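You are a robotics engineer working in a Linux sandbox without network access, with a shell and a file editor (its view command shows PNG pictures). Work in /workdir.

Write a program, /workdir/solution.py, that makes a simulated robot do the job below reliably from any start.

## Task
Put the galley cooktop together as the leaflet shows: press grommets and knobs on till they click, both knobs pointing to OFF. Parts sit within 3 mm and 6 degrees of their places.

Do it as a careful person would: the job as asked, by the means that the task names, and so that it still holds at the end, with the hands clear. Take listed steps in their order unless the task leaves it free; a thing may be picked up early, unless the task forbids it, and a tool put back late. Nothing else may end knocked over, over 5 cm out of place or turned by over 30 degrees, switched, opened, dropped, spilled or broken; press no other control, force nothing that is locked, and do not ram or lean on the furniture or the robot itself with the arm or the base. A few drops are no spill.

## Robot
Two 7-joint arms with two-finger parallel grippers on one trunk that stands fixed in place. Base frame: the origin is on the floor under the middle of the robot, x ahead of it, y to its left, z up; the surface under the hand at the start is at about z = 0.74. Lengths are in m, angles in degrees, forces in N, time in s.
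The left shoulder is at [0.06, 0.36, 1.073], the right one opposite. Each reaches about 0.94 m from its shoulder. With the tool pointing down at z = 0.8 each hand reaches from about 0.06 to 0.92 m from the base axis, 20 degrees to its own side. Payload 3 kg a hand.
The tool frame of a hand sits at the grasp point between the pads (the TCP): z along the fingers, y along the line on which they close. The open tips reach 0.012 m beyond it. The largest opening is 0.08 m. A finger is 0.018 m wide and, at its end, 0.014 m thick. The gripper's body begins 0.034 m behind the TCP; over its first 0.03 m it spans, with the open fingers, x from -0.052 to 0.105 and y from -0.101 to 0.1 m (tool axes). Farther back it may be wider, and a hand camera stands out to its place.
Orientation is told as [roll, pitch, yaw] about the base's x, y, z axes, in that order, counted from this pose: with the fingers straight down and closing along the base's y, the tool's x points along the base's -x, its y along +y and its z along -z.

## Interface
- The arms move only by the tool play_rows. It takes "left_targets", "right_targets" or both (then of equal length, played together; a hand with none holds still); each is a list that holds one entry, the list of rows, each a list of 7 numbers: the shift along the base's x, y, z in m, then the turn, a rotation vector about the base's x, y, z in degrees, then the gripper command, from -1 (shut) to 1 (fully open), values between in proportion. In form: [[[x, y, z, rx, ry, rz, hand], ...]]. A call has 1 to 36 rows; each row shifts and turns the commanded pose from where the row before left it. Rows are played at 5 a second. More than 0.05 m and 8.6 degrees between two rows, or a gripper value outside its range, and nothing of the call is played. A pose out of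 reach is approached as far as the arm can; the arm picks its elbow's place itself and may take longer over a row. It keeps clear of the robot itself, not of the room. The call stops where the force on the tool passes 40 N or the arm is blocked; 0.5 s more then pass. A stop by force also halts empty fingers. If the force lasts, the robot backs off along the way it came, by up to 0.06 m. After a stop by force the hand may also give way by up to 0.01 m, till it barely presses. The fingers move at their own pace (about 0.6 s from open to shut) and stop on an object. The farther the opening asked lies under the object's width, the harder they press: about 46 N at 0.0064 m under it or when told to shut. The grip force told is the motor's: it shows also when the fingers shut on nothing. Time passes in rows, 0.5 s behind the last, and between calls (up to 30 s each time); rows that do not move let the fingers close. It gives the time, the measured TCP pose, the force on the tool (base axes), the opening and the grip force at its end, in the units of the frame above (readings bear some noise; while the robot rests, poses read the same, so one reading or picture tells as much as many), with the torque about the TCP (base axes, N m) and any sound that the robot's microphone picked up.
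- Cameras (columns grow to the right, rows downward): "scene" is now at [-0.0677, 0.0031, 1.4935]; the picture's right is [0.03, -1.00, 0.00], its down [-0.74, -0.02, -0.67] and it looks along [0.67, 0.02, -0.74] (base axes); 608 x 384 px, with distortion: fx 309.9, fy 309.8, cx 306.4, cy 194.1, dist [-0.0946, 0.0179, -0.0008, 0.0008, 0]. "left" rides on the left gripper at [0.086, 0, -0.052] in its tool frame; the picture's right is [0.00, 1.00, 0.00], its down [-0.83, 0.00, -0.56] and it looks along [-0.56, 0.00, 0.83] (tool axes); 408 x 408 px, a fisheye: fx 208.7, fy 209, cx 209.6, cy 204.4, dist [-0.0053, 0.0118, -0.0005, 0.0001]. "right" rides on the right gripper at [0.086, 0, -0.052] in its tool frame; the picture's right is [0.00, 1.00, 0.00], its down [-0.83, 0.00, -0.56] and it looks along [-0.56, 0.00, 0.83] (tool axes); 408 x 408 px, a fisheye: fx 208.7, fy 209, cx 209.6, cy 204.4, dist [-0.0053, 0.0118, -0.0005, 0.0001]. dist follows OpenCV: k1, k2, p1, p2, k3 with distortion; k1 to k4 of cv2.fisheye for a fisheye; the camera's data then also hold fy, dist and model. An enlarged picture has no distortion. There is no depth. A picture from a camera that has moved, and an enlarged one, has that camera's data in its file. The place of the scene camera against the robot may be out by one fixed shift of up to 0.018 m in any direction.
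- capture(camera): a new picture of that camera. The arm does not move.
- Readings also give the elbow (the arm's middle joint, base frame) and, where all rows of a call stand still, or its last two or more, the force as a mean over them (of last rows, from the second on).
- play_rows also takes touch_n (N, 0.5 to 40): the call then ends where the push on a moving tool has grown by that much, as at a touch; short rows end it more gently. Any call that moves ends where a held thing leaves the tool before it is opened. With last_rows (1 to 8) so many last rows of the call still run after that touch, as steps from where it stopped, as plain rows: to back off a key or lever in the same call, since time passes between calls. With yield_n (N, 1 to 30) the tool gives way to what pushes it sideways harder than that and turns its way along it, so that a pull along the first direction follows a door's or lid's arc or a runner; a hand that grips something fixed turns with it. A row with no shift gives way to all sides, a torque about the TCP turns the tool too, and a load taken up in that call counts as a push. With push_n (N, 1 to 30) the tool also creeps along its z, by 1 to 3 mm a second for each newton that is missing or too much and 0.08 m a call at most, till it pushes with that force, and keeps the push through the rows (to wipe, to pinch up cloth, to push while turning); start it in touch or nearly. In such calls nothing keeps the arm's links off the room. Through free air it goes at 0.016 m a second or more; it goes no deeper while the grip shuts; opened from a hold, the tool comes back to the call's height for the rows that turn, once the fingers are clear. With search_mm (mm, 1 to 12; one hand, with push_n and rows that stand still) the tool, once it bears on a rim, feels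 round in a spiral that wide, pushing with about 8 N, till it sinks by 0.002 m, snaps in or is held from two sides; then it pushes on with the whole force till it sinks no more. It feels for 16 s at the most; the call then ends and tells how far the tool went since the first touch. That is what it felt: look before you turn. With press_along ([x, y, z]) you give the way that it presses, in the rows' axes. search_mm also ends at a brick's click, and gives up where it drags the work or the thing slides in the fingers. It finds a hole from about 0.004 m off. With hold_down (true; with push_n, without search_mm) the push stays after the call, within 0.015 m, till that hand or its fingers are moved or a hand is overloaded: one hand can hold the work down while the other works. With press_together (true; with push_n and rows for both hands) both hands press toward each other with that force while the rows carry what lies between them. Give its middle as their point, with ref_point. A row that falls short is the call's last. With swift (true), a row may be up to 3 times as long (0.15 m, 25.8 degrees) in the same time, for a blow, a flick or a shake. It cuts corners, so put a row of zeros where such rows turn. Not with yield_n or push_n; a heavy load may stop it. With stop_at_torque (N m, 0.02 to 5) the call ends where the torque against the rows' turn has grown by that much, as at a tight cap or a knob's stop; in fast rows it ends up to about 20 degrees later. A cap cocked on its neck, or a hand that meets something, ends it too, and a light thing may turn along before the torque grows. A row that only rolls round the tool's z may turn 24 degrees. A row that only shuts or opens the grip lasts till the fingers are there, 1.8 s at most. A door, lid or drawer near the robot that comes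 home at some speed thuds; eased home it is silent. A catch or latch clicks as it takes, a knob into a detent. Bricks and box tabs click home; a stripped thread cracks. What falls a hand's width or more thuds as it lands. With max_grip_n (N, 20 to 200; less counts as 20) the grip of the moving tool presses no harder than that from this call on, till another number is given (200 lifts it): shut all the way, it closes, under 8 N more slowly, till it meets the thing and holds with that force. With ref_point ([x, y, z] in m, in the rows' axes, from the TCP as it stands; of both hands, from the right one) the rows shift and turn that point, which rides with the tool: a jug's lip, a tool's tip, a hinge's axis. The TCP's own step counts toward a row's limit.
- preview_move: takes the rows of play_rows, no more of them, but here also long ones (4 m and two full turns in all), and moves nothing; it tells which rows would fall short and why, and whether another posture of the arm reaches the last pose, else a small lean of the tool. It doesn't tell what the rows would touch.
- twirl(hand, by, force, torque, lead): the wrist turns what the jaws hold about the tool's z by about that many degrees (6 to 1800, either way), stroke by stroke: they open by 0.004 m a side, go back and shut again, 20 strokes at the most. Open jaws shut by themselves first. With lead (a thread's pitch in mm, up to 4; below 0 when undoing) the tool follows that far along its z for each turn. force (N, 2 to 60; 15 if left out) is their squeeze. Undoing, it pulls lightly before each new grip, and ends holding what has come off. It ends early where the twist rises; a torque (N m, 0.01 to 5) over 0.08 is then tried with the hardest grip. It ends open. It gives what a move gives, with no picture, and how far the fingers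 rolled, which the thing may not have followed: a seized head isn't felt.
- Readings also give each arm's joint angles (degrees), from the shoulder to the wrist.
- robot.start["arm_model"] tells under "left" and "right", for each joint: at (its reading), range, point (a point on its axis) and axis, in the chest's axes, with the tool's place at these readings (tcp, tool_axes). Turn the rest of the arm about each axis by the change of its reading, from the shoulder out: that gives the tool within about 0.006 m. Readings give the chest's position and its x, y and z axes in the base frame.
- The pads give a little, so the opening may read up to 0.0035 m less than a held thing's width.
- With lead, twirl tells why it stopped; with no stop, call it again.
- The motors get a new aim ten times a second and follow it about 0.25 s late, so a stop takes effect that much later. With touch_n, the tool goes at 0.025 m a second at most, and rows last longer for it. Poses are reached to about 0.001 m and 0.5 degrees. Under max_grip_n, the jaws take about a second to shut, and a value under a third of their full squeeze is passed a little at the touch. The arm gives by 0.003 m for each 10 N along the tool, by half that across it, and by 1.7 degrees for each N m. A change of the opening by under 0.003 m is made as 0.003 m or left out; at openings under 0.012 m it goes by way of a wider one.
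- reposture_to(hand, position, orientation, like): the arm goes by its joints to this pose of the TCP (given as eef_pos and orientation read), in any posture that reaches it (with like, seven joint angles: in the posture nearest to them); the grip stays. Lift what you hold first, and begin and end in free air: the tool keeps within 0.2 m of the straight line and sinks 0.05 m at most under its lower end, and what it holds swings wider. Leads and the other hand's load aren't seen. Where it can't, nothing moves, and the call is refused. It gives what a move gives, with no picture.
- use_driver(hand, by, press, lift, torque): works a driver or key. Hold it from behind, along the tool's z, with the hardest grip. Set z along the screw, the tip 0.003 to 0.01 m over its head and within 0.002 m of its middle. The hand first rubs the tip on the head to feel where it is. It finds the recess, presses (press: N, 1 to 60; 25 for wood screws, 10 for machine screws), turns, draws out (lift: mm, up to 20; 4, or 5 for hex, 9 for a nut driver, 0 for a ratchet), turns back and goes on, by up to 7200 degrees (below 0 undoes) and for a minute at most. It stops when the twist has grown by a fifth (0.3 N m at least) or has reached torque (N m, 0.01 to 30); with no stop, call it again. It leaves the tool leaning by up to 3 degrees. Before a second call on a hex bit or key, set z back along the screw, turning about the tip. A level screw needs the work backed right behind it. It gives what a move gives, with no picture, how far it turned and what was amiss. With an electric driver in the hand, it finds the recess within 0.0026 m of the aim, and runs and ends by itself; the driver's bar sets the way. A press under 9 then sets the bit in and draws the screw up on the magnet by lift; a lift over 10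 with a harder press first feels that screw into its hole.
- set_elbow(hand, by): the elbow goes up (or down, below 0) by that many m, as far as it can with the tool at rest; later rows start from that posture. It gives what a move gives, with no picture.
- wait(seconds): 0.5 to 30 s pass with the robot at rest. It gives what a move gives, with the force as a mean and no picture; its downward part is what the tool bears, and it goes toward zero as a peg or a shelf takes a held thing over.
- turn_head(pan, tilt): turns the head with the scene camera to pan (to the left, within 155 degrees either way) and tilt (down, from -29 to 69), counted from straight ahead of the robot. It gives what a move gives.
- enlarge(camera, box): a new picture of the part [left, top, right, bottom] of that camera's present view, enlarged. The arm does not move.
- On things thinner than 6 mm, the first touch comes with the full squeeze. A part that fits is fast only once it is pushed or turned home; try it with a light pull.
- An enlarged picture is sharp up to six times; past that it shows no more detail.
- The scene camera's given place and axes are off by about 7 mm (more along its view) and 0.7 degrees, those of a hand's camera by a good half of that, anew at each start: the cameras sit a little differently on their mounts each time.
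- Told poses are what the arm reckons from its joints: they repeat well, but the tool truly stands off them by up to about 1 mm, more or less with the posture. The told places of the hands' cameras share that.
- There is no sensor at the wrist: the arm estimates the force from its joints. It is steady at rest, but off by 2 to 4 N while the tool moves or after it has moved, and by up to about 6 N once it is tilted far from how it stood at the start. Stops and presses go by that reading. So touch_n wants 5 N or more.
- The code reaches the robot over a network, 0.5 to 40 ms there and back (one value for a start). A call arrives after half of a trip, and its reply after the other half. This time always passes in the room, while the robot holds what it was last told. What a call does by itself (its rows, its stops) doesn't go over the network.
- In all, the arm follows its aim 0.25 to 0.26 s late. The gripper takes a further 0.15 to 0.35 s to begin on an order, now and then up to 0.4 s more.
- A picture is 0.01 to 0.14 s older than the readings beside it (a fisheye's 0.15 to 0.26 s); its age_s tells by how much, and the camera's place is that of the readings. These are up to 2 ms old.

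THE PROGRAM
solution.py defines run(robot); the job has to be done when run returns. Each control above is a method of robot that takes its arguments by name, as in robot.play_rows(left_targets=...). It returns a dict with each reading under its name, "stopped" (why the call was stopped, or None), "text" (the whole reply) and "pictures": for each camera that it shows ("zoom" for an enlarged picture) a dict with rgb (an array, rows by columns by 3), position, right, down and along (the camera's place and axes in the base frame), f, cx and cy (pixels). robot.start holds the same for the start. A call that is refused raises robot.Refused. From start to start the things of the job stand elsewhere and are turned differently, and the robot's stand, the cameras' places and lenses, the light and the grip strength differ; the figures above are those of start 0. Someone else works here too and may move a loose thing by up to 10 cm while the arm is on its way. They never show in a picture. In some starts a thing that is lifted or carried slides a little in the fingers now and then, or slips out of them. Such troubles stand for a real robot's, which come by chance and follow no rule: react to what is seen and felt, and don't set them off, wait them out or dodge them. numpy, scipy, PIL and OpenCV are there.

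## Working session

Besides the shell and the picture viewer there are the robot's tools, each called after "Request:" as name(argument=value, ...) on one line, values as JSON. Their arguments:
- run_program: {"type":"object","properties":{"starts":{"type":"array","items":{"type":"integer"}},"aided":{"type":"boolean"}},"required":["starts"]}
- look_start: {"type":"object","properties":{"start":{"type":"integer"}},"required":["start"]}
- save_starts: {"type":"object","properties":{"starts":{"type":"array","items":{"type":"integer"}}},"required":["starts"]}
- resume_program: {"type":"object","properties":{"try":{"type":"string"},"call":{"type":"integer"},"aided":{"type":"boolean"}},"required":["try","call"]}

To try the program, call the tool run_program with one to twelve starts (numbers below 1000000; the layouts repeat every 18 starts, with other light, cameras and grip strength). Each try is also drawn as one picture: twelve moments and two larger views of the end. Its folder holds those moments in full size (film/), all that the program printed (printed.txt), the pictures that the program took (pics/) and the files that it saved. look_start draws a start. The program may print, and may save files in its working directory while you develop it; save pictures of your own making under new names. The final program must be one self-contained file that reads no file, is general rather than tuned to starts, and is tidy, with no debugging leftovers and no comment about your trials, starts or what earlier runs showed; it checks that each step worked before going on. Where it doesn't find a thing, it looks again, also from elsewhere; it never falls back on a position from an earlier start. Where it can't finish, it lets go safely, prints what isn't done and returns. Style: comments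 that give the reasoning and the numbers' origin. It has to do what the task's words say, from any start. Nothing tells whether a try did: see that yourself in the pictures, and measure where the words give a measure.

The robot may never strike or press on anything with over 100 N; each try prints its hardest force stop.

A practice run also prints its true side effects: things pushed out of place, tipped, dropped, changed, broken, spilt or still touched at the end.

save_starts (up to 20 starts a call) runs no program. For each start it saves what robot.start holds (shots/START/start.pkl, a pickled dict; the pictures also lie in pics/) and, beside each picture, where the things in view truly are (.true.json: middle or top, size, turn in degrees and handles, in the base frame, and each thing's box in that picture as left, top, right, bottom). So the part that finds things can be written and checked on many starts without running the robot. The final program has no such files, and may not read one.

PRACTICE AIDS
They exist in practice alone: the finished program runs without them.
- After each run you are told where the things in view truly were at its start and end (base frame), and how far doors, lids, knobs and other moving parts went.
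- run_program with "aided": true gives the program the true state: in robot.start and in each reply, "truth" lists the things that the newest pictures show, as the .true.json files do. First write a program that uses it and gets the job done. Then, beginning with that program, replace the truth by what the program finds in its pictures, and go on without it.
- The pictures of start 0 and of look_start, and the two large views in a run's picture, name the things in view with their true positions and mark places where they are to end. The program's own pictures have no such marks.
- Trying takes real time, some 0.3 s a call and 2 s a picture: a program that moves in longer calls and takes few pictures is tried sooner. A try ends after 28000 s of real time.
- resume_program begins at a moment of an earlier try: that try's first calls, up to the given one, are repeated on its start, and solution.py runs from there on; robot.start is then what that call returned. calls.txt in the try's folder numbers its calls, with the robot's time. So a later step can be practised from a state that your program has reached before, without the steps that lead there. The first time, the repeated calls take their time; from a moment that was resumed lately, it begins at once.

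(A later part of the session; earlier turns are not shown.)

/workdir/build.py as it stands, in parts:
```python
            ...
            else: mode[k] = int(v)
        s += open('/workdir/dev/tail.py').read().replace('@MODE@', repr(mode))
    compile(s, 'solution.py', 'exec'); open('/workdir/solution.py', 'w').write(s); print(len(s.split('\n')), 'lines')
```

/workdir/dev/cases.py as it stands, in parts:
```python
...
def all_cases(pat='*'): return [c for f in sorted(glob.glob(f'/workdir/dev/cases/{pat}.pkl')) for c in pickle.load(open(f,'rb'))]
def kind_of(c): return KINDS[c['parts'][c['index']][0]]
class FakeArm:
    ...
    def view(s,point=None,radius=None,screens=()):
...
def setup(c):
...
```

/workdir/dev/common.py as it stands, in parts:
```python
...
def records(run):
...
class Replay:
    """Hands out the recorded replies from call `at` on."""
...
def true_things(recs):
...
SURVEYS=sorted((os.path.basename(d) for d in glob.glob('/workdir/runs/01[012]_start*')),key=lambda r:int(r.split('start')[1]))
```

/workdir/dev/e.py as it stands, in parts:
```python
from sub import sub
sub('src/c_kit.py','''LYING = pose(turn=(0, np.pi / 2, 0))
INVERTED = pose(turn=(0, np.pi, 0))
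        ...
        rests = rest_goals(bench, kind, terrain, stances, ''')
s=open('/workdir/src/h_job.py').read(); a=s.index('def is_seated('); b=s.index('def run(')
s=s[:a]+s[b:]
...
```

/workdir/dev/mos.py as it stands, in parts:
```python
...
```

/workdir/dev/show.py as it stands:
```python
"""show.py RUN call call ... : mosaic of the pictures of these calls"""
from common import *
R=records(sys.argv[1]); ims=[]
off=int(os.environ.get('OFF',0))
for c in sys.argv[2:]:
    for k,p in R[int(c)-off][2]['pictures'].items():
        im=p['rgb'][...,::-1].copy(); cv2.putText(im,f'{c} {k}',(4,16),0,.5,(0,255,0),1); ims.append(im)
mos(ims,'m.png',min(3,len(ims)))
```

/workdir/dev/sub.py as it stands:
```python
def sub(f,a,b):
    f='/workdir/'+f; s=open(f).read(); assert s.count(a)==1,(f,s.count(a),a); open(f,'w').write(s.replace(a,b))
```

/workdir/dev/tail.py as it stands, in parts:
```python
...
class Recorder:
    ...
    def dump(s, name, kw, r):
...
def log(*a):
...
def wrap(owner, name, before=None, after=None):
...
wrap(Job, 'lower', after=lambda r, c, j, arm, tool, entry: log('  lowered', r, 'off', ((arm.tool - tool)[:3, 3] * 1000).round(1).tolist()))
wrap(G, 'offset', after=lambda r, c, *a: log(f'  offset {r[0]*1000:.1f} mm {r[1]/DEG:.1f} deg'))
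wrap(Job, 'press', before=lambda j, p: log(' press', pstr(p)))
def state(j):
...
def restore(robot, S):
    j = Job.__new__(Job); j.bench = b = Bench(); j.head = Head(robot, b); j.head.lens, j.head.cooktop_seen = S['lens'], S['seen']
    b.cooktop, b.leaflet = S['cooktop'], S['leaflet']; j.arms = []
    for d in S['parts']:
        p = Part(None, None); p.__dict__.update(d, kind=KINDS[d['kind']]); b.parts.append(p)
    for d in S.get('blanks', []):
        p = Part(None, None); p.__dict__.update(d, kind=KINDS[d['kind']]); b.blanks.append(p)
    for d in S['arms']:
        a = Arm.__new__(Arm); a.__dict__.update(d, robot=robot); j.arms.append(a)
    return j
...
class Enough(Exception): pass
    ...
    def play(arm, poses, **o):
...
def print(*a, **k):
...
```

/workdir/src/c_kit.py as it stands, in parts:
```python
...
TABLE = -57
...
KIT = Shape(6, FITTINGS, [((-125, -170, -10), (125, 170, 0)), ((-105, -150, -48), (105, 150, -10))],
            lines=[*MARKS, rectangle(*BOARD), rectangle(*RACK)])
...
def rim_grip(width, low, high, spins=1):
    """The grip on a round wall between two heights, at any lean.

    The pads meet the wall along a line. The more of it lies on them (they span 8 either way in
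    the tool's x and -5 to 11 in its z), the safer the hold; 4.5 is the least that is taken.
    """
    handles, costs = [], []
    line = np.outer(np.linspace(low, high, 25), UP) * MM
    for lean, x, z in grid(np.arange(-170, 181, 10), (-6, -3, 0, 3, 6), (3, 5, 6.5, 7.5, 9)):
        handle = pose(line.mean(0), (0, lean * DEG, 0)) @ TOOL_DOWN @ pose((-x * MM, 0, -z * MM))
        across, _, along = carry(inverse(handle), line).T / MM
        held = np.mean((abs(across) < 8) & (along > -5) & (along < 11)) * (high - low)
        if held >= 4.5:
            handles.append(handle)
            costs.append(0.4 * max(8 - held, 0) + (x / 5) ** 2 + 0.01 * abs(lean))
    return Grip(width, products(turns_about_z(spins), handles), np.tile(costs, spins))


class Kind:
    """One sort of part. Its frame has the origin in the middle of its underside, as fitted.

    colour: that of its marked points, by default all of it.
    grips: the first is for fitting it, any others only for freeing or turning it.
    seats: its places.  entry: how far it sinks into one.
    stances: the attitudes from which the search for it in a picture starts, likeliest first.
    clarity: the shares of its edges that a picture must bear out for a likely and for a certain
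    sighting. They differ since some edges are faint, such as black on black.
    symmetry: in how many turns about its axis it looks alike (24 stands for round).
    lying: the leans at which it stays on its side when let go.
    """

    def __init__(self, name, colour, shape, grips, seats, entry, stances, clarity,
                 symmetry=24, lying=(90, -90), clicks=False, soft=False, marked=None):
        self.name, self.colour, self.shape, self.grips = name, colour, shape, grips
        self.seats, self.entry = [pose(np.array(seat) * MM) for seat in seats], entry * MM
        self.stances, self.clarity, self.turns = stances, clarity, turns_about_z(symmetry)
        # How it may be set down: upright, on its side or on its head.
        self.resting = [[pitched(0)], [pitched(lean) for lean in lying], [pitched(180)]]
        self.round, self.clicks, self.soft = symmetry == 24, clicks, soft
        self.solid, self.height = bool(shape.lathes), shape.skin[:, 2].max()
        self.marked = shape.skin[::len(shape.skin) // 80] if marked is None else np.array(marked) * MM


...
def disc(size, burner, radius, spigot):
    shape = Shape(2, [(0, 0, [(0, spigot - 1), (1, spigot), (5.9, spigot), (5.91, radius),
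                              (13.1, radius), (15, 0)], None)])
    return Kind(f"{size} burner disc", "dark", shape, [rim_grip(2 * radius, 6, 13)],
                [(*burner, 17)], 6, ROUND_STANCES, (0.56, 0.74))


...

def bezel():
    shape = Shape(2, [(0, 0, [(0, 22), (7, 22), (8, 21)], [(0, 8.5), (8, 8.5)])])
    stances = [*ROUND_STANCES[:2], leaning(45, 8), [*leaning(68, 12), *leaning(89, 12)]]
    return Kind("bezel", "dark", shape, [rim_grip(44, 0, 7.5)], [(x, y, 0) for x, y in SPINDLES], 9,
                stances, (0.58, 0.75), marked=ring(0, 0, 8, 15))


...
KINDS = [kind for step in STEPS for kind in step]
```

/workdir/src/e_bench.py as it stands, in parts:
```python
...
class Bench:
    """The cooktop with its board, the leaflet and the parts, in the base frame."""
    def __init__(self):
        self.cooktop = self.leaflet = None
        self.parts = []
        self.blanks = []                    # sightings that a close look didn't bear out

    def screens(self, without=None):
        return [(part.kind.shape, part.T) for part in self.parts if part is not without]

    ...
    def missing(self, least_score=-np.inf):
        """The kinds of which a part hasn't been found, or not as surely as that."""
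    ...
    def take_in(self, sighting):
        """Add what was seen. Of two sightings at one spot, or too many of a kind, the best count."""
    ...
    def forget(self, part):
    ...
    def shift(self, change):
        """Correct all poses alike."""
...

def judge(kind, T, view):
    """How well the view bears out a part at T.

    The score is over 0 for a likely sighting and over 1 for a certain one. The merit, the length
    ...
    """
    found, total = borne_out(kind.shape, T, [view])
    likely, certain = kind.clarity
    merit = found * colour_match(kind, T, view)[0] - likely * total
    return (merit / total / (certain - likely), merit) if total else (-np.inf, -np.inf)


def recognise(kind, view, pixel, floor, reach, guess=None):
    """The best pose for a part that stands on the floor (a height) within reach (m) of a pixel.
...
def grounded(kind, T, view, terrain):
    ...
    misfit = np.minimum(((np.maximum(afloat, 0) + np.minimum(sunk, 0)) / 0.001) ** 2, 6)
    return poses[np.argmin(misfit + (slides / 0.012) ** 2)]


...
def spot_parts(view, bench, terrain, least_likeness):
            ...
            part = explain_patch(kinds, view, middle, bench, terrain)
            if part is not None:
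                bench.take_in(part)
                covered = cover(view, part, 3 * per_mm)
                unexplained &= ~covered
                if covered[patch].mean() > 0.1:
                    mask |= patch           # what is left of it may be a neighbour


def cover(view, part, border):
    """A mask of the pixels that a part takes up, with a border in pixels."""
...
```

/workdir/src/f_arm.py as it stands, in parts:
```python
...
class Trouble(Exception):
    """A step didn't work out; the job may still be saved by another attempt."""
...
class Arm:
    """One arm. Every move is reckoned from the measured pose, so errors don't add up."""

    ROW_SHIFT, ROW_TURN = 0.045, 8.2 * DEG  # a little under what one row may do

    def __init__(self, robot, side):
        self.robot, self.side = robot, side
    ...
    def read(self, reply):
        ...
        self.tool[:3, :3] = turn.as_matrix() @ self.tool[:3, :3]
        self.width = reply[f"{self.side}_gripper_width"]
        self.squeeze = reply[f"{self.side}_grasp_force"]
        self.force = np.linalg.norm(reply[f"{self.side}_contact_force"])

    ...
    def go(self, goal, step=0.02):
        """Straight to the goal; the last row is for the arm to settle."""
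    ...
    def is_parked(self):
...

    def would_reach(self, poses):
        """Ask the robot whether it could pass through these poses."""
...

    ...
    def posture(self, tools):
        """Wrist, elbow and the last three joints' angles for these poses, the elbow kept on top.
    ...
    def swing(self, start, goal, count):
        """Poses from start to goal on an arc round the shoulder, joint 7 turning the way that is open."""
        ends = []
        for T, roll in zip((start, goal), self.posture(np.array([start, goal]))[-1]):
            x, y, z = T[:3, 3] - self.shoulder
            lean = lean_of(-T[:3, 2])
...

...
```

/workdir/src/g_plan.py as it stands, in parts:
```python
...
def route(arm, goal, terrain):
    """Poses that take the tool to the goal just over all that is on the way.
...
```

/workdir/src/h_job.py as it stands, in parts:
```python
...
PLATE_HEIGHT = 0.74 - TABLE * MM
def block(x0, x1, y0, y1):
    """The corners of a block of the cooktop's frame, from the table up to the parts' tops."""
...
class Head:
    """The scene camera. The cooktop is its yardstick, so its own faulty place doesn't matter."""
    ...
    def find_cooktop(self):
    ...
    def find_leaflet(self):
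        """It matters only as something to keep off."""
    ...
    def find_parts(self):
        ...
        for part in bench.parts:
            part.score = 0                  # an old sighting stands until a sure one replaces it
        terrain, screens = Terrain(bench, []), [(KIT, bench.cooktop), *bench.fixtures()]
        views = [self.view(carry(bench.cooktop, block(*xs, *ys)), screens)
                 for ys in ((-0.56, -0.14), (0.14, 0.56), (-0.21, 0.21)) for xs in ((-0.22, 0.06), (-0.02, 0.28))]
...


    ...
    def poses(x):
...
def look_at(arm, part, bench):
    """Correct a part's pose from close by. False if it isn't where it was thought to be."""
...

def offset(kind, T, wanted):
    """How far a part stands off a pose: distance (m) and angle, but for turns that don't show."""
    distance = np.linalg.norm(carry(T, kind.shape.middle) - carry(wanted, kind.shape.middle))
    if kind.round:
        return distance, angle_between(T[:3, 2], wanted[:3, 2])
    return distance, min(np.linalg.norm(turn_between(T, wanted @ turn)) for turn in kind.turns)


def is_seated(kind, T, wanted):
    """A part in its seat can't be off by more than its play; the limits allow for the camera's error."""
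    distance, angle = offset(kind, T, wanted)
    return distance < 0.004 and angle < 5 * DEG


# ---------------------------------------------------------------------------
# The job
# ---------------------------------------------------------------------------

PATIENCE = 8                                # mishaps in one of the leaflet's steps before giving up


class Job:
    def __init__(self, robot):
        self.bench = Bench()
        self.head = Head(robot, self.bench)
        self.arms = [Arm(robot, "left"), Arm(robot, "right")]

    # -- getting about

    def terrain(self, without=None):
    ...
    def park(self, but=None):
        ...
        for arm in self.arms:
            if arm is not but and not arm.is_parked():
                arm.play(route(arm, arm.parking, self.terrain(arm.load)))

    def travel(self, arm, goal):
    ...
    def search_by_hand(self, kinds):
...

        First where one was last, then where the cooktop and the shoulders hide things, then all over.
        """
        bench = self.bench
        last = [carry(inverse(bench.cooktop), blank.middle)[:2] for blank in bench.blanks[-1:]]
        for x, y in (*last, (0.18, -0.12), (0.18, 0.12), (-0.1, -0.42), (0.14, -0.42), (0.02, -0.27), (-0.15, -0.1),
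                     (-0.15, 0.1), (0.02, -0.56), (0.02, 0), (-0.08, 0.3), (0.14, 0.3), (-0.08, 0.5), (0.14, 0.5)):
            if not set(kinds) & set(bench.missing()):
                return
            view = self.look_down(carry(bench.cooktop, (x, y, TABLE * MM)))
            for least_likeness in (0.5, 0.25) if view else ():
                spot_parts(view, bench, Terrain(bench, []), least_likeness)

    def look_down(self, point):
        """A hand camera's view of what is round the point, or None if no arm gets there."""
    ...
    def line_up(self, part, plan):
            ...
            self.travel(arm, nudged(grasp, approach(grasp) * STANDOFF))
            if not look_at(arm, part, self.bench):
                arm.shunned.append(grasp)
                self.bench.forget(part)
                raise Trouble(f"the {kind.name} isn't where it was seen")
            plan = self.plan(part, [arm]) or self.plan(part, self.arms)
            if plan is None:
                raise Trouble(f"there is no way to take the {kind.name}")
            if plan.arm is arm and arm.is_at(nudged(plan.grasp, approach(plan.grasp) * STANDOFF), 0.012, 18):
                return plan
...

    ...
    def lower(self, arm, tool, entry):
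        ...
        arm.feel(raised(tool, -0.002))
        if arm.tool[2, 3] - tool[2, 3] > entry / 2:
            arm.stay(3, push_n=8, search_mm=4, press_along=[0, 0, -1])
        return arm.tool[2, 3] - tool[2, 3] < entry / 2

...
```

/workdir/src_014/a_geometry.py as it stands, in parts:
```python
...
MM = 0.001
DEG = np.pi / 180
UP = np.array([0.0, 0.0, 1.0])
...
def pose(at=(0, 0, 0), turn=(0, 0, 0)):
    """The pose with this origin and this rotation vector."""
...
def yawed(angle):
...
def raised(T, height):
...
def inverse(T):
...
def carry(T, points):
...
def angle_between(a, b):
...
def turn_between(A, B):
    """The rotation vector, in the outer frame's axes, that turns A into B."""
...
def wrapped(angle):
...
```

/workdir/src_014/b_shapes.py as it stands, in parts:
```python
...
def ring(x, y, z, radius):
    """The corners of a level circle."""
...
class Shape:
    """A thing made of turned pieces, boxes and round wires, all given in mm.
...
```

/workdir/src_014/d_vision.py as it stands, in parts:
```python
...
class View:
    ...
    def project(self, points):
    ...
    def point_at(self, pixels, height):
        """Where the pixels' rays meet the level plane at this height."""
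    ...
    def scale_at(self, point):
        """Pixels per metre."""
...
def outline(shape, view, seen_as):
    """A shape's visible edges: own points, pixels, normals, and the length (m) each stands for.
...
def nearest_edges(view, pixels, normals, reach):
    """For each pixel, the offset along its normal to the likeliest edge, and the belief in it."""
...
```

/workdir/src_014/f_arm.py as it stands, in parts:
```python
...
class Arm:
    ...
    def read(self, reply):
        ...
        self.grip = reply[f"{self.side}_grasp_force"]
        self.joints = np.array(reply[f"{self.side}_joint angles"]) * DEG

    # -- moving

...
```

View /workdir/dev/sv_53.png

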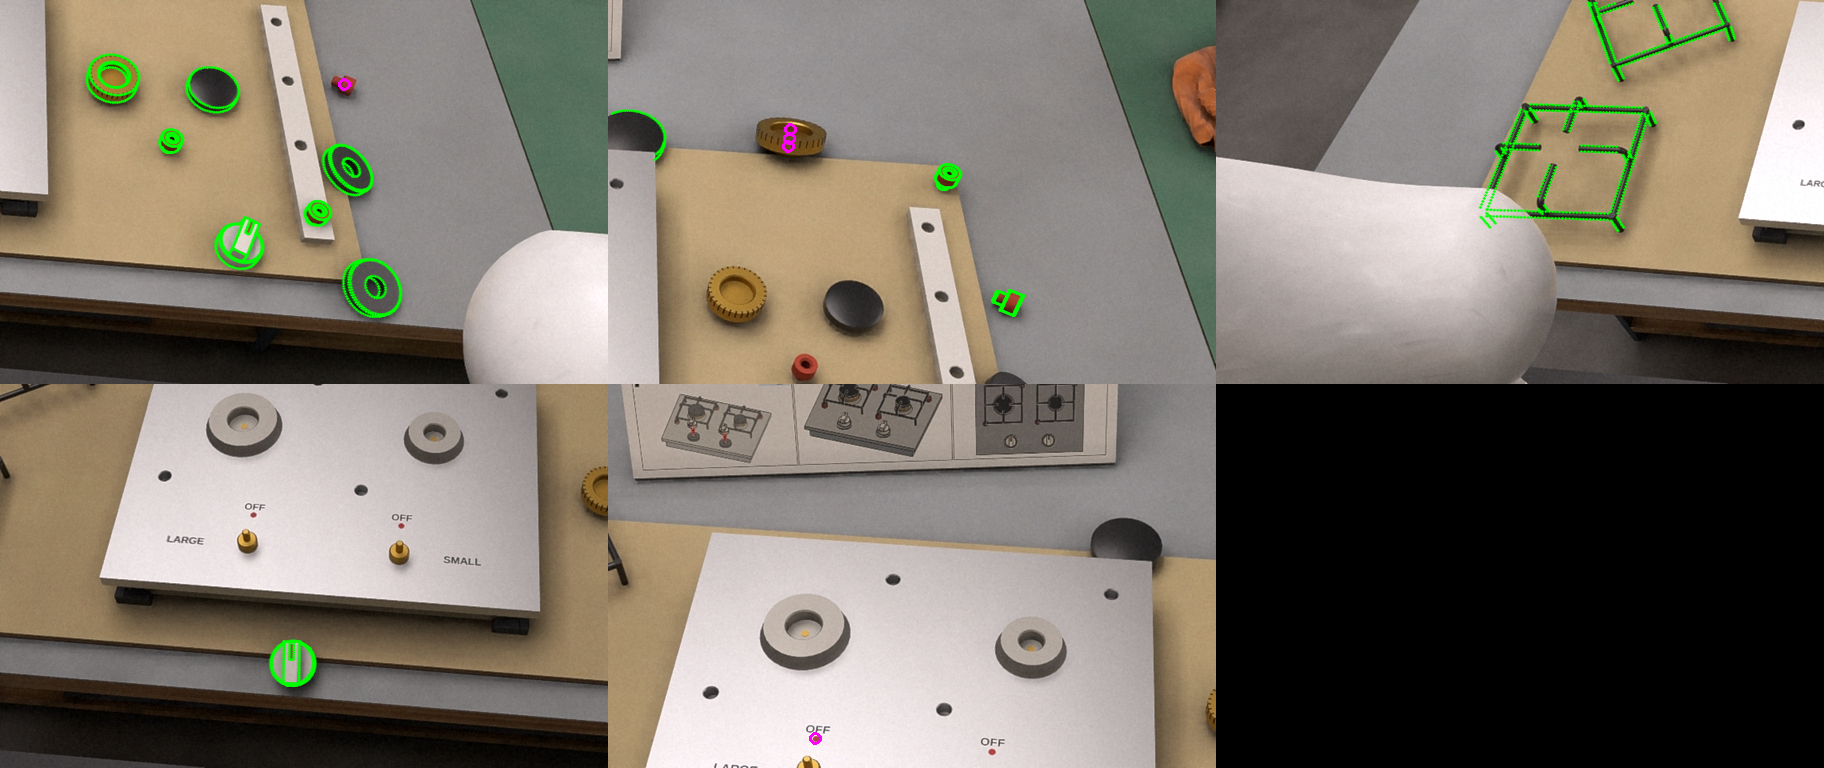

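```bash
cd /workdir/dev; export OMP_NUM_THREADS=1; python - <<'EOF'
from common import *
R=records('016_start53'); print([i for i in list(range(22,63))+list(range(228,241)) if R[i][0]=='enlarge'])
EOF
python show.py 016_start53 26 29 32 35 38 41 231 234 237 240 2>&1 | tail -1
```

```text
[22, 25, 28, 31, 34, 37, 40, 43, 46, 49, 53, 56, 59, 62, 228, 231, 234, 237, 240]
```

View /workdir/dev/m.png

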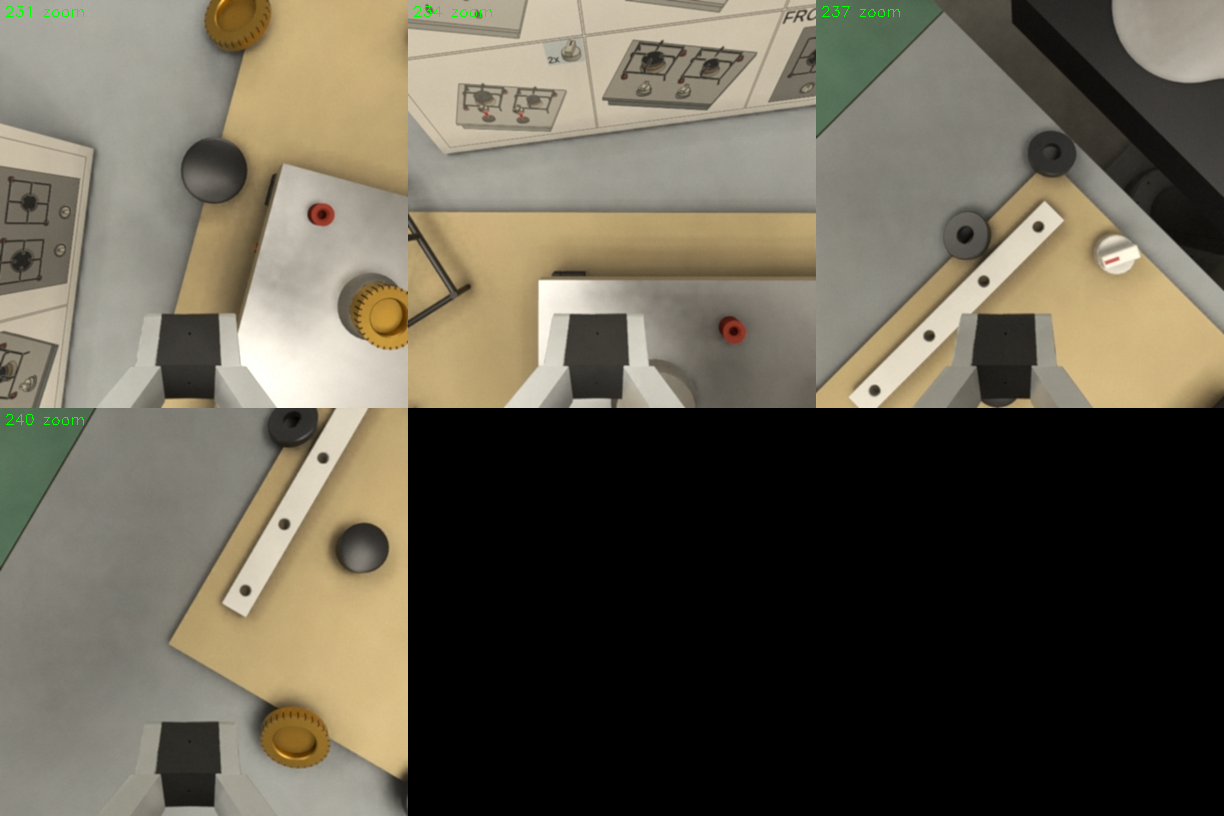

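```bash
cd /workdir/dev; export OMP_NUM_THREADS=1; cat > hole.py <<'EOF'
from cases import *
from multiprocessing import Pool
DISC,BEZ=KINDS[4],KINDS[6]
def hole(T,v,z,reach=0.002):
    sh=Shape(1.5,lines=[ring(0,0,z,8.5)])
    _,px,n,l=outline(sh,v,inverse(v.camera)@T)
    if len(px)<3: return -1
    return nearest_edges(v,px,n,max(reach*v.scale_at(T[:3,3]),2.5))[1].mean()
def both(v,m,floor,name,tag):
    out=[]
    for k,z in((DISC,14),(BEZ,8)):
        s,me,T=recognise(k,v,v.project(m),floor,0.012)
        out+= [s,me*1000,hole(T,v,z)]
    return (name,tag,*out)
def head(run):
    R=records(run); tr=true_things(R[:14]); B=np.array([t for t in tr if t['name']=='cooktop body'][0]['centre'][:2]+[.797])
    at=[i for i,r in enumerate(R) if r[0]=='turn_head'][0]-1
    rb=Replay(R,at); b=Bench(); h=Head(rb,b); h.find_cooktop(); h.find_leaflet(); b.shift(pose(B)@inverse(b.cooktop))
    views=[h.view(carry(b.cooktop,block(0,1,0,1)),[(KIT,b.cooktop)]) for _ in range(6)]; out=[]
    for t in tr:
        if t['name'] in(DISC.name,BEZ.name):
            m=np.array(t['centre'])
            for v in views:
                px=v.project(m)
                if min(*px,*(v.size-px))>30: out.append(both(v,m,m[2]-0.006,t['name'],'head '+run)); break
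    return out
def hand(c):
    arm,part,b=setup(c); v=arm.view(None,None,[(KIT,b.cooktop),*b.screens(part)]); T=c['result'][1]
    return [both(v,carry(T,part.kind.shape.middle),carry(T,part.kind.shape.skin)[:,2].min(),part.kind.name,f"hand {c['run']} {c['call']}")]
if __name__=='__main__':
    C=[c for c in all_cases() if c['what']=='look' and kind_of(c) in(DISC,BEZ) and c['result'][0]]
    P=Pool(2); D=sum(P.map(head,SURVEYS+[os.path.basename(d) for d in glob.glob('/workdir/runs/016_*')]),[])+sum(P.map(hand,C),[])
    pickle.dump(D,open('hole.pkl','wb'))
    for name in(DISC.name,BEZ.name):
        for w in('head','hand'):
            A=np.array([d[2:] for d in D if d[0]==name and d[1].startswith(w)]); print(name,w,len(A),'| disc score merit hole | bezel score merit hole')
            for p in(0,10,50,90,100): print('   ',np.percentile(A,p,axis=0).round(2).tolist())
EOF
time python hole.py
```

```text
small burner disc head 26 | disc score merit hole | bezel score merit hole
    [0.63, 22.31, 0.03, -0.15, -9.71, 0.05]
    [0.85, 31.03, 0.04, -0.04, -2.42, 0.06]
    [1.23, 44.03, 0.08, 0.1, 6.29, 0.07]
    [1.38, 50.04, 0.11, 0.16, 10.15, 0.09]
    [1.44, 52.94, 0.16, 0.17, 11.12, 0.15]
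small burner disc hand 13 | disc score merit hole | bezel score merit hole
    [0.84, 28.11, 0.03, -1.33, -70.0, 0.03]
    [0.99, 33.43, 0.04, -1.18, -68.65, 0.04]
    [1.27, 42.57, 0.07, -1.04, -61.53, 0.06]
    [1.42, 48.1, 0.14, -0.89, -46.45, 0.09]
    [1.51, 50.54, 0.16, -0.13, -8.29, 0.11]
bezel head 52 | disc score merit hole | bezel score merit hole
    [0.97, 33.07, 0.79, 0.6, 44.74, 0.77]
    [1.2, 44.63, 0.82, 1.01, 62.61, 0.82]
    [1.79, 63.96, 0.85, 1.18, 79.12, 0.85]
    [1.88, 68.14, 0.98, 1.28, 85.5, 0.98]
    [1.98, 69.58, 0.99, 1.37, 87.31, 0.99]
bezel hand 23 | disc score merit hole | bezel score merit hole
    [-0.53, -17.48, 0.44, 0.47, 24.94, 0.87]
    [-0.18, -6.09, 0.49, 0.69, 38.36, 0.89]
    [0.71, 18.46, 0.71, 1.16, 62.83, 0.94]
    [1.59, 53.32, 0.96, 1.46, 84.86, 0.98]
    [1.71, 57.09, 0.98, 1.72, 101.88, 0.98]
real	0m53.928s
user	1m41.235s
sys	0m0.639s
```

```bash
cd /workdir/dev; export OMP_NUM_THREADS=1; cp -r ../src ../src_016; python - <<'EOF'
from sub import sub
# --- posture
f='src/f_arm.py'
sub(f,'''    ROW_SHIFT, ROW_TURN = 0.045, 8.2 * DEG  # a little under what one row may do
''','''    ROW_SHIFT, ROW_TURN = 0.045, 8.2 * DEG  # a little under what one row may do
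    AT_EASE = [-18, -17, -30, 130, -9, 65, -43]     # the joint angles when parked with the elbow on top
''')
sub(f,'''        self.width = reply[f"{self.side}_gripper_width"]
''','''        self.joints = np.array(reply[f"{self.side}_joint angles"])
        self.width = reply[f"{self.side}_gripper_width"]
''')
sub(f,'''    def would_reach(self, poses):''','''    def unwind(self):
        """Go by the joints to the parking pose, in the posture that posture() reckons with."""
        try:
            self.read(self.robot.reposture_to(hand=self.side, position=self.parking[:3, 3].tolist(),
                                              orientation=[0, 0, 0], like=self.AT_EASE))
        except self.robot.Refused as refusal:
            print(f"The {self.side} arm keeps its posture: {refusal}")

    def would_reach(self, poses):''')
sub(f,'''        ends = []
        for T, roll in zip((start, goal), self.posture(np.array([start, goal]))[-1]):
''','''        ends, rolls = [], self.posture(np.array([start, goal]))[-1]
        # Near joint 7's ends the model may take one end for the other; the reading can't.
        if start is self.tool:
            rolls[0] = self.joints[6] * DEG
        if np.linalg.norm(turn_between(start, goal)) < 25 * DEG:
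            rolls[1] = rolls[0] + wrapped(rolls[1] - rolls[0])
        for T, roll in zip((start, goal), rolls):
''')
f='src/h_job.py'
sub(f,'''            if arm is not but and not arm.is_parked():
                arm.play(route(arm, arm.parking, self.terrain(arm.load)))
''','''            if arm is but or arm.is_parked():
                continue
            way = route(arm, arm.parking, self.terrain(arm.load))
            if not arm.would_reach(way) or arm.play(way):
                arm.go(raised(arm.tool, max(arm.parking[2, 3] - arm.tool[2, 3], 0)))
            # The arm picks its elbow's place itself, and winds itself up over many moves. A move
            # by the joints may sink by 0.05 m and swings wide, so it needs free air.
            if (not arm.is_parked() or abs(arm.joints - arm.AT_EASE).max() > 40) \\
                    and arm.tool[2, 3] > PLATE_HEIGHT + 0.2:
                arm.unwind()
''')
# --- thin parts
sub('src/c_kit.py','(3, 5, 6.5, 7.5, 9)):\n        handle = pose(line','(3, 5, 6.5, 7.5, 9, 10)):\n        handle = pose(line')
sub('src/e_bench.py','''    return poses[np.argmin(misfit + (slides / 0.012) ** 2)]
''','''    best = np.argmin(misfit + (slides / 0.012) ** 2)
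    return raised(poses[best], np.clip(-sunk[best], 0, 0.001))
''')
# --- seated
sub(f,'''def offset(kind, T, wanted):
    """How far a part stands off a pose: distance (m) and angle, but for turns that don't show."""
    distance = np.linalg.norm(carry(T, kind.shape.middle) - carry(wanted, kind.shape.middle))
    if kind.round:
        return distance, angle_between(T[:3, 2], wanted[:3, 2])
    return distance, min(np.linalg.norm(turn_between(T, wanted @ turn)) for turn in kind.turns)


def is_seated(kind, T, wanted):
    """A part in its seat can't be off by more than its play; the limits allow for the camera's error."""
    distance, angle = offset(kind, T, wanted)
    return distance < 0.004 and angle < 5 * DEG
''','''def offset(kind, T, wanted):
    """How far a part stands off a pose: shift (m) and angle, but for turns that don't show."""
    shift = carry(T, kind.shape.middle) - carry(wanted, kind.shape.middle)
    if kind.round:
        return shift, angle_between(T[:3, 2], wanted[:3, 2])
    return shift, min(np.linalg.norm(turn_between(T, wanted @ turn)) for turn in kind.turns)


def is_seated(kind, T, wanted):
    """A part in its seat can't be off by more than its play; the limits allow for the camera's error.

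    One that isn't in it stands on the rim, 6 mm or more too high, or it leans.
    """
    shift, angle = offset(kind, T, wanted)
    proud = 0.002 if kind.clicks else 0     # until it is pressed home
    return np.hypot(*shift[:2]) < 0.004 and abs(shift[2] - proud) < 0.0035 and angle < 5 * DEG
''')
sub(f,'''        if arm.tool[2, 3] - tool[2, 3] > entry / 2:
            arm.stay''','''        if arm.tool[2, 3] - tool[2, 3] > entry / 3:
            arm.stay''')
sub(f,'''        if not look_at(arm, part, self.bench):
            self.bench.forget(part)
            raise Trouble(f"the {kind.name} isn't where it was set down")
        if not is_seated(kind, part.T, wanted):
            raise Trouble(f"the {kind.name} doesn't sit right")
        part.T, part.seat = target, goal.seat
        part.fast = not kind.clicks or arm.snaps > snaps
''','''        # A click is proof enough that it is home.
        clicked = kind.clicks and arm.snaps > snaps
        if not clicked and not look_at(arm, part, self.bench):
            self.bench.forget(part)
            raise Trouble(f"the {kind.name} isn't where it was set down")
        if not is_seated(kind, part.T, wanted):
            raise Trouble(f"the {kind.name} doesn't sit right")
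        part.T, part.seat, part.fast = target, goal.seat, clicked or not kind.clicks
''')
# --- hole test
f='src/c_kit.py'
sub(f,'''    lying: the leans at which it stays on its side when let go.
''','''    lying: the leans at which it stays on its side when let go.
    holed: whether it has a bezel's hole, for those that are otherwise much alike.
''')
sub(f,'clicks=False, soft=False, marked=None):','clicks=False, soft=False, marked=None, holed=None):')
sub(f,'self.round, self.clicks, self.soft = symmetry == 24, clicks, soft','self.round, self.clicks, self.soft, self.holed = symmetry == 24, clicks, soft, holed')
sub(f,'ROUND_STANCES, (0.56, 0.74))','ROUND_STANCES, (0.56, 0.74), holed=False)')
sub(f,'marked=ring(0, 0, 8, 15))','marked=ring(0, 0, 8, 15), holed=True)')
sub(f,'''def bezel():
''','''BEZEL_HOLE = Shape(1.5, lines=[ring(0, 0, -0.5, 8.5)])  # from the top's middle


def bezel():
''')
f='src/e_bench.py'
sub(f,'''def judge(kind, T, view):''','''def hole_belies(kind, T, view):
    """Whether the part's top shows a hole that it shouldn't have, or lacks one that it should."""
    if kind.holed is None:
        return False
    seen_as = inverse(view.camera) @ T @ pose(UP * kind.height)
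    _, pixels, normals, _ = outline(BEZEL_HOLE, view, seen_as)
    if len(pixels) < 12 or angle_between(inverse(seen_as)[:3, 3], UP) > 75 * DEG:
        return False
    # The belief in that edge is under 0.2 on a disc's glossy top, and over 0.4 on a bezel.
    _, sure = nearest_edges(view, pixels, normals, max(0.002 * view.scale_at(T[:3, 3]), 2.5))
    return (sure.mean() > 0.33) != kind.holed


def judge(kind, T, view):''')
sub(f,'''    likely, certain = kind.clarity
''','''    if hole_belies(kind, T, view):
        found /= 2
    likely, certain = kind.clarity
''')
# --- riddles
sub(f,'''        self.blanks = []                    # sightings that a close look didn't bear out
''','''        self.blanks = []                    # sightings that a close look didn't bear out
        self.riddles = []                   # patches that no part explains: colour, x and y on the cooktop
''')
sub(f,'''            if part is not None:
                bench.take_in(part)
                covered = cover(view, part, 3 * per_mm)
                unexplained &= ~covered
                if covered[patch].mean() > 0.1:
                    mask |= patch           # what is left of it may be a neighbour
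''','''            if part is None:
                bench.riddles.append((colour, carry(terrain.frame, view.point_at(middle, table + 0.02))[:2]))
                continue
            bench.take_in(part)
            covered = cover(view, part, 3 * per_mm)
            unexplained &= ~covered
            if covered[patch].mean() > 0.1:
                mask |= patch               # what is left of it may be a neighbour
''')
f='src/h_job.py'
sub(f,'''            part.score = 0                  # an old sighting stands until a sure one replaces it
''','''            part.score = 0                  # an old sighting stands until a sure one replaces it
        bench.riddles.clear()
''')
sub(f,'''        First where one was last, then where the cooktop and the shoulders hide things, then all over.
        """
        bench = self.bench
        last = [carry(inverse(bench.cooktop), blank.middle)[:2] for blank in bench.blanks[-1:]]
        for x, y in (*last, (0.18, -0.12), (0.18, 0.12), (-0.1, -0.42), (0.14, -0.42), (0.02, -0.27), (-0.15, -0.1),
                     (-0.15, 0.1), (0.02, -0.56), (0.02, 0), (-0.08, 0.3), (0.14, 0.3), (-0.08, 0.5), (0.14, 0.5)):
            if not set(kinds) & set(bench.missing()):
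                return
            view = self.look_down(carry(bench.cooktop, (x, y, TABLE * MM)))
''','''        First where one was last, and where the head saw their colour but couldn't make it out;
        then where the cooktop and the shoulders hide things; then all over.
        """
        bench = self.bench
        colours = [kind.colour for kind in bench.missing() if kind in kinds]
        hints = [carry(inverse(bench.cooktop), blank.middle)[:2] for blank in bench.blanks[-1:] if blank.kind in kinds]
        hints += [spot for colour, spot in bench.riddles if colour in colours]
        # Each search looks from a little elsewhere, so that the fingers don't hide the same things.
        self.searches += 1
        aside, visited = carry(yawed(2.4 * self.searches), (0.03, 0, 0)), [(np.inf, np.inf)]
        for x, y in (*hints[:6], *LOOKOUTS):
            if not set(kinds) & set(bench.missing()):
                return
            if np.linalg.norm(np.subtract(visited, (x, y)), axis=1).min() < 0.06:
                continue
            visited.append((x, y))
            view = self.look_down(carry(bench.cooktop, aside + (x, y, TABLE * MM)))
''')
sub(f,'''before giving up

''','''before giving up
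# Points of the cooktop's frame to look down on. Each look takes in 0.15 m round its point.
LOOKOUTS = [(0.18, -0.12), (0.18, 0.12), (-0.12, -0.42), (0.18, -0.32), (0.02, -0.27), (-0.15, -0.15), (-0.15, 0.1),
            (0.06, -0.5), (0.02, 0), (-0.08, 0.3), (0.14, 0.3), (-0.08, 0.5), (0.14, 0.5)]

''')
sub(f,'''        self.arms = [Arm(robot, "left"), Arm(robot, "right")]
''','''        self.arms = [Arm(robot, "left"), Arm(robot, "right")]
        self.searches = 0
''')
f='dev/tail.py'
sub(f,"log(f'  offset {r[0]*1000:.1f} mm {r[1]/DEG:.1f} deg')","log(f'  offset {(r[0]*1000).round(1).tolist()} mm {r[1]/DEG:.1f} deg')")
sub(f,"j = Job.__new__(Job); j.bench","j = Job.__new__(Job); j.searches = 1; j.bench")
sub(f,"a.__dict__.update(d, robot=robot); j.arms","a.__dict__.update(d, robot=robot); a.read(robot.start); j.arms")
sub(f,"wrap(Job, 'press',","wrap(Arm, 'unwind', before=lambda a: a.joints, after=lambda r, c, a: log('  unwound', a.side, c.round().tolist(), a.joints.round().tolist()))\nwrap(Job, 'press',")
EOF
time python survey2.py '016_*' '014_*'; python plan.py | grep -c . ; python plan.py | grep 'NONE\|STUCK'
```

```text
016_start36 71s tried 41 missing ['large burner crown', 'large burner disc']
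     drop bezel / grommet at [ -61. -445.  -49.] err [  32.7 -134.2   11.4] tilt 49/90 merit 3 score 0.07
     drop bezel / small burner crown at [-167. -411.  -43.] err [-4.6 64.1 10.4] tilt 56/34 merit 19 score 0.45
     drop bezel / large burner disc at [ 185. -272.  -44.] err [-35.1  10.3  13.1] tilt 40/23 merit 1 score 0.01
     drop bezel / knob at [-141. -247.  -35.] err [-30.6  46.7   2.7] tilt 55/0 merit 17 score 0.40
016_start37 59s tried 31 missing []
     drop small burner disc / pan support at [-76. 361. -25.] err [ 63.5 -32.   -3.4] tilt 58/0 merit 5 score 0.12
     drop small burner disc / pan support at [-76. 361. -25.] err [ 63.5 -32.   -3.4] tilt 58/0 merit 5 score 0.12
     drop bezel / grommet at [ -88. -200.  -39.] err [47.4 23.8 13.2] tilt 85/0 merit 20 score 0.44
     KEPT bezel / grommet at [ -88. -200.  -39.] err [48.1 23.8 13.2] tilt 85/0 merit 21 score 0.47
016_start44 33s tried 20 missing []
016_start45 24s tried 15 missing []
016_start46 31s tried 18 missing []
016_start47 32s tried 17 missing []
016_start48 69s tried 35 missing ['large burner disc']
     drop bezel / large burner disc at [ 186. -372.  -44.] err [-37.7  17.3  13.2] tilt 40/21 merit 21 score 0.42
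016_start53 40s tried 20 missing ['large burner crown']
014_start36 73s tried 40 missing ['large burner crown', 'large burner disc']
     drop bezel / large burner disc at [ 185. -272.  -44.] err [-35.6   8.7  13.2] tilt 40/23 merit 4 score 0.09
     drop bezel / small burner crown at [-167. -411.  -43.] err [-4.6 67.2 10.2] tilt 56/34 merit 11 score 0.27
     drop bezel / large burner disc at [ 185. -272.  -44.] err [-36.    8.8  13.3] tilt 40/23 merit 5 score 0.11
014_start37 80s tried 43 missing []
     drop small burner disc / pan support at [-76. 361. -25.] err [ 63.8 -29.   -3.4] tilt 59/0 merit 6 score 0.13
     drop small burner disc / pan support at [-76. 361. -25.] err [ 63.4 -32.1  -3.3] tilt 59/0 merit 5 score 0.12
     drop bezel / bezel at [-162.  -85.  -46.] err [-3.2 75.8 12.9] tilt 66/19 merit 7 score 0.15
     drop bezel / grommet at [ -88. -200.  -39.] err [46.6 24.  13.6] tilt 85/0 merit 11 score 0.24
     drop bezel / grommet at [ -88. -200.  -39.] err [46.9 23.9 13.2] tilt 85/0 merit 11 score 0.23
     drop bezel / small burner crown at [   8. -253.  -38.] err [15.2 76.9 12.2] tilt 85/0 merit 4 score 0.09
     drop bezel / small burner crown at [   8. -253.  -38.] err [13.4 76.9 12.2] tilt 85/0 merit 1 score 0.02
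     drop bezel / grommet at [ -88. -200.  -39.] err [20.7 23.9 13.3] tilt 85/0 merit 23 score 0.52
     drop bezel / grommet at [ -88. -200.  -39.] err [10.6 23.9 13.4] tilt 85/0 merit 18 score 0.42
     drop bezel / grommet at [ -88. -200.  -39.] err [63.7 23.8 13.5] tilt 85/0 merit 8 score 0.18
     drop bezel / grommet at [ -88. -200.  -39.] err [ 2.8 23.9 13.2] tilt 85/0 merit 15 score 0.34
     drop bezel / knob at [-138. -248.  -35.] err [-27.1 -39.4   1.1] tilt 67/0 merit 18 score 0.41
     drop bezel / grommet at [  30. -438.  -49.] err [ 113.1 -144.3   12.8] tilt 56/77 merit 1 score 0.02
     KEPT bezel / pan support at [-76. 361. -25.] err [ -89.4 -195.6   -8.3] tilt 66/0 merit 34 score 0.71
014_start39 26s tried 18 missing ['grommet']
014_start41 30s tried 16 missing []
014_start44 35s tried 19 missing []
014_start45 29s tried 15 missing []
014_start48 75s tried 36 missing []
     drop bezel / large burner disc at [ 186. -372.  -44.] err [-38.   16.5  13.3] tilt 40/21 merit 12 score 0.25
     KEPT large burner disc / large burner disc at [ 186. -372.  -44.] err [-11.    3.1   4.7] tilt 13/21 merit 3 score 0.06
     drop bezel / large burner disc at [ 186. -372.  -44.] err [-37.7  14.5  13.2] tilt 40/21 merit 13 score 0.26
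014_start53 40s tried 20 missing ['large burner crown']
grommet 92 [0.06, 0.25, 0.53, 1.05, 1.18]
knob 34 [0.59, 0.62, 0.98, 1.26, 1.35]
small burner crown 18 [0.33, 0.43, 0.98, 1.22, 1.25]
small burner disc 16 [0.82, 0.92, 1.21, 1.41, 1.42]
bezel 30 [0.61, 1.02, 1.18, 1.29, 1.36]
pan support 34 [0.05, 0.9, 1.32, 1.66, 1.72]
large burner disc 12 [1.0, 1.04, 1.12, 1.46, 1.49]
large burner crown 16 [0.19, 0.36, 0.63, 0.98, 1.26]
38
real	6m37.784s
user	12m53.349s
sys	0m1.021s
```

```bash
cd /workdir/dev; export OMP_NUM_THREADS=1; python - <<'EOF'
from sub import sub
f='src/e_bench.py'
sub(f,'''        found /= 2
''','''        found /= 2
    # Only grommets often lie on their sides, and a flat part seen edge on is much like a shadow.
    if not kind.soft and angle_between(T[:3, 2], UP) > 42 * DEG:
        found *= 0.85
''')
sub('src/c_kit.py','marked=ring(0, 0, 8, 15), holed=True)','marked=np.vstack([ring(0, 0, z, 15)[::2] for z in (0, 8)]), holed=True)')
EOF
time python survey2.py '016_start3*' '014_start37' 016_start48; cd ..; python build.py dev cap=5
```

```text
016_start36 67s tried 41 missing ['large burner crown', 'large burner disc']
     drop bezel / large burner disc at [ 185. -272.  -44.] err [-35.1  10.3  13.1] tilt 40/23 merit 1 score 0.01
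016_start37 88s tried 49 missing []
     drop bezel / pan support at [-76. 361. -25.] err [ -89.4 -187.7   -8.8] tilt 66/0 merit 6 score 0.12
     KEPT bezel / pan support at [-76. 361. -25.] err [ -89.2 -119.9   -8.7] tilt 66/0 merit 10 score 0.23
014_start37 95s tried 50 missing []
     drop bezel / pan support at [-76. 361. -25.] err [ -89.2 -203.6   -8.4] tilt 66/0 merit 9 score 0.20
     drop bezel / pan support at [-76. 361. -25.] err [ -89.4 -119.5   -8.2] tilt 66/0 merit 4 score 0.08
     drop bezel / bezel at [-162.  -85.  -46.] err [ -3.2 229.6  13.1] tilt 66/19 merit 6 score 0.14
     drop bezel / pan support at [-76. 361. -25.] err [ -89.3 -190.3   -8.8] tilt 66/0 merit 6 score 0.14
     KEPT bezel / bezel at [-162.  -85.  -46.] err [22.5 10.6 64.3] tilt 63/19 merit 16 score 0.39
016_start48 71s tried 36 missing ['large burner disc']
     drop bezel / large burner disc at [ 186. -372.  -44.] err [-38.2  12.4  13.4] tilt 40/21 merit 18 score 0.35
     drop bezel / large burner disc at [ 186. -372.  -44.] err [-38.1  12.5  13.4] tilt 40/21 merit 18 score 0.34
grommet 24 [0.25, 0.31, 0.72, 1.07, 1.1]
knob 8 [0.62, 0.79, 1.02, 1.14, 1.27]
small burner crown 5 [0.33, 0.34, 0.62, 0.82, 0.94]
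small burner disc 4 [0.82, 0.93, 1.25, 1.39, 1.41]
bezel 6 [1.06, 1.11, 1.18, 1.25, 1.33]
pan support 10 [0.05, 0.05, 1.33, 1.67, 1.68]
large burner disc 2 [1.0, 1.02, 1.1, 1.18, 1.2]
large burner crown 5 [0.52, 0.53, 0.55, 0.65, 0.67]
2042 lines
real	2m48.124s
user	5m28.696s
sys	0m0.502s
```

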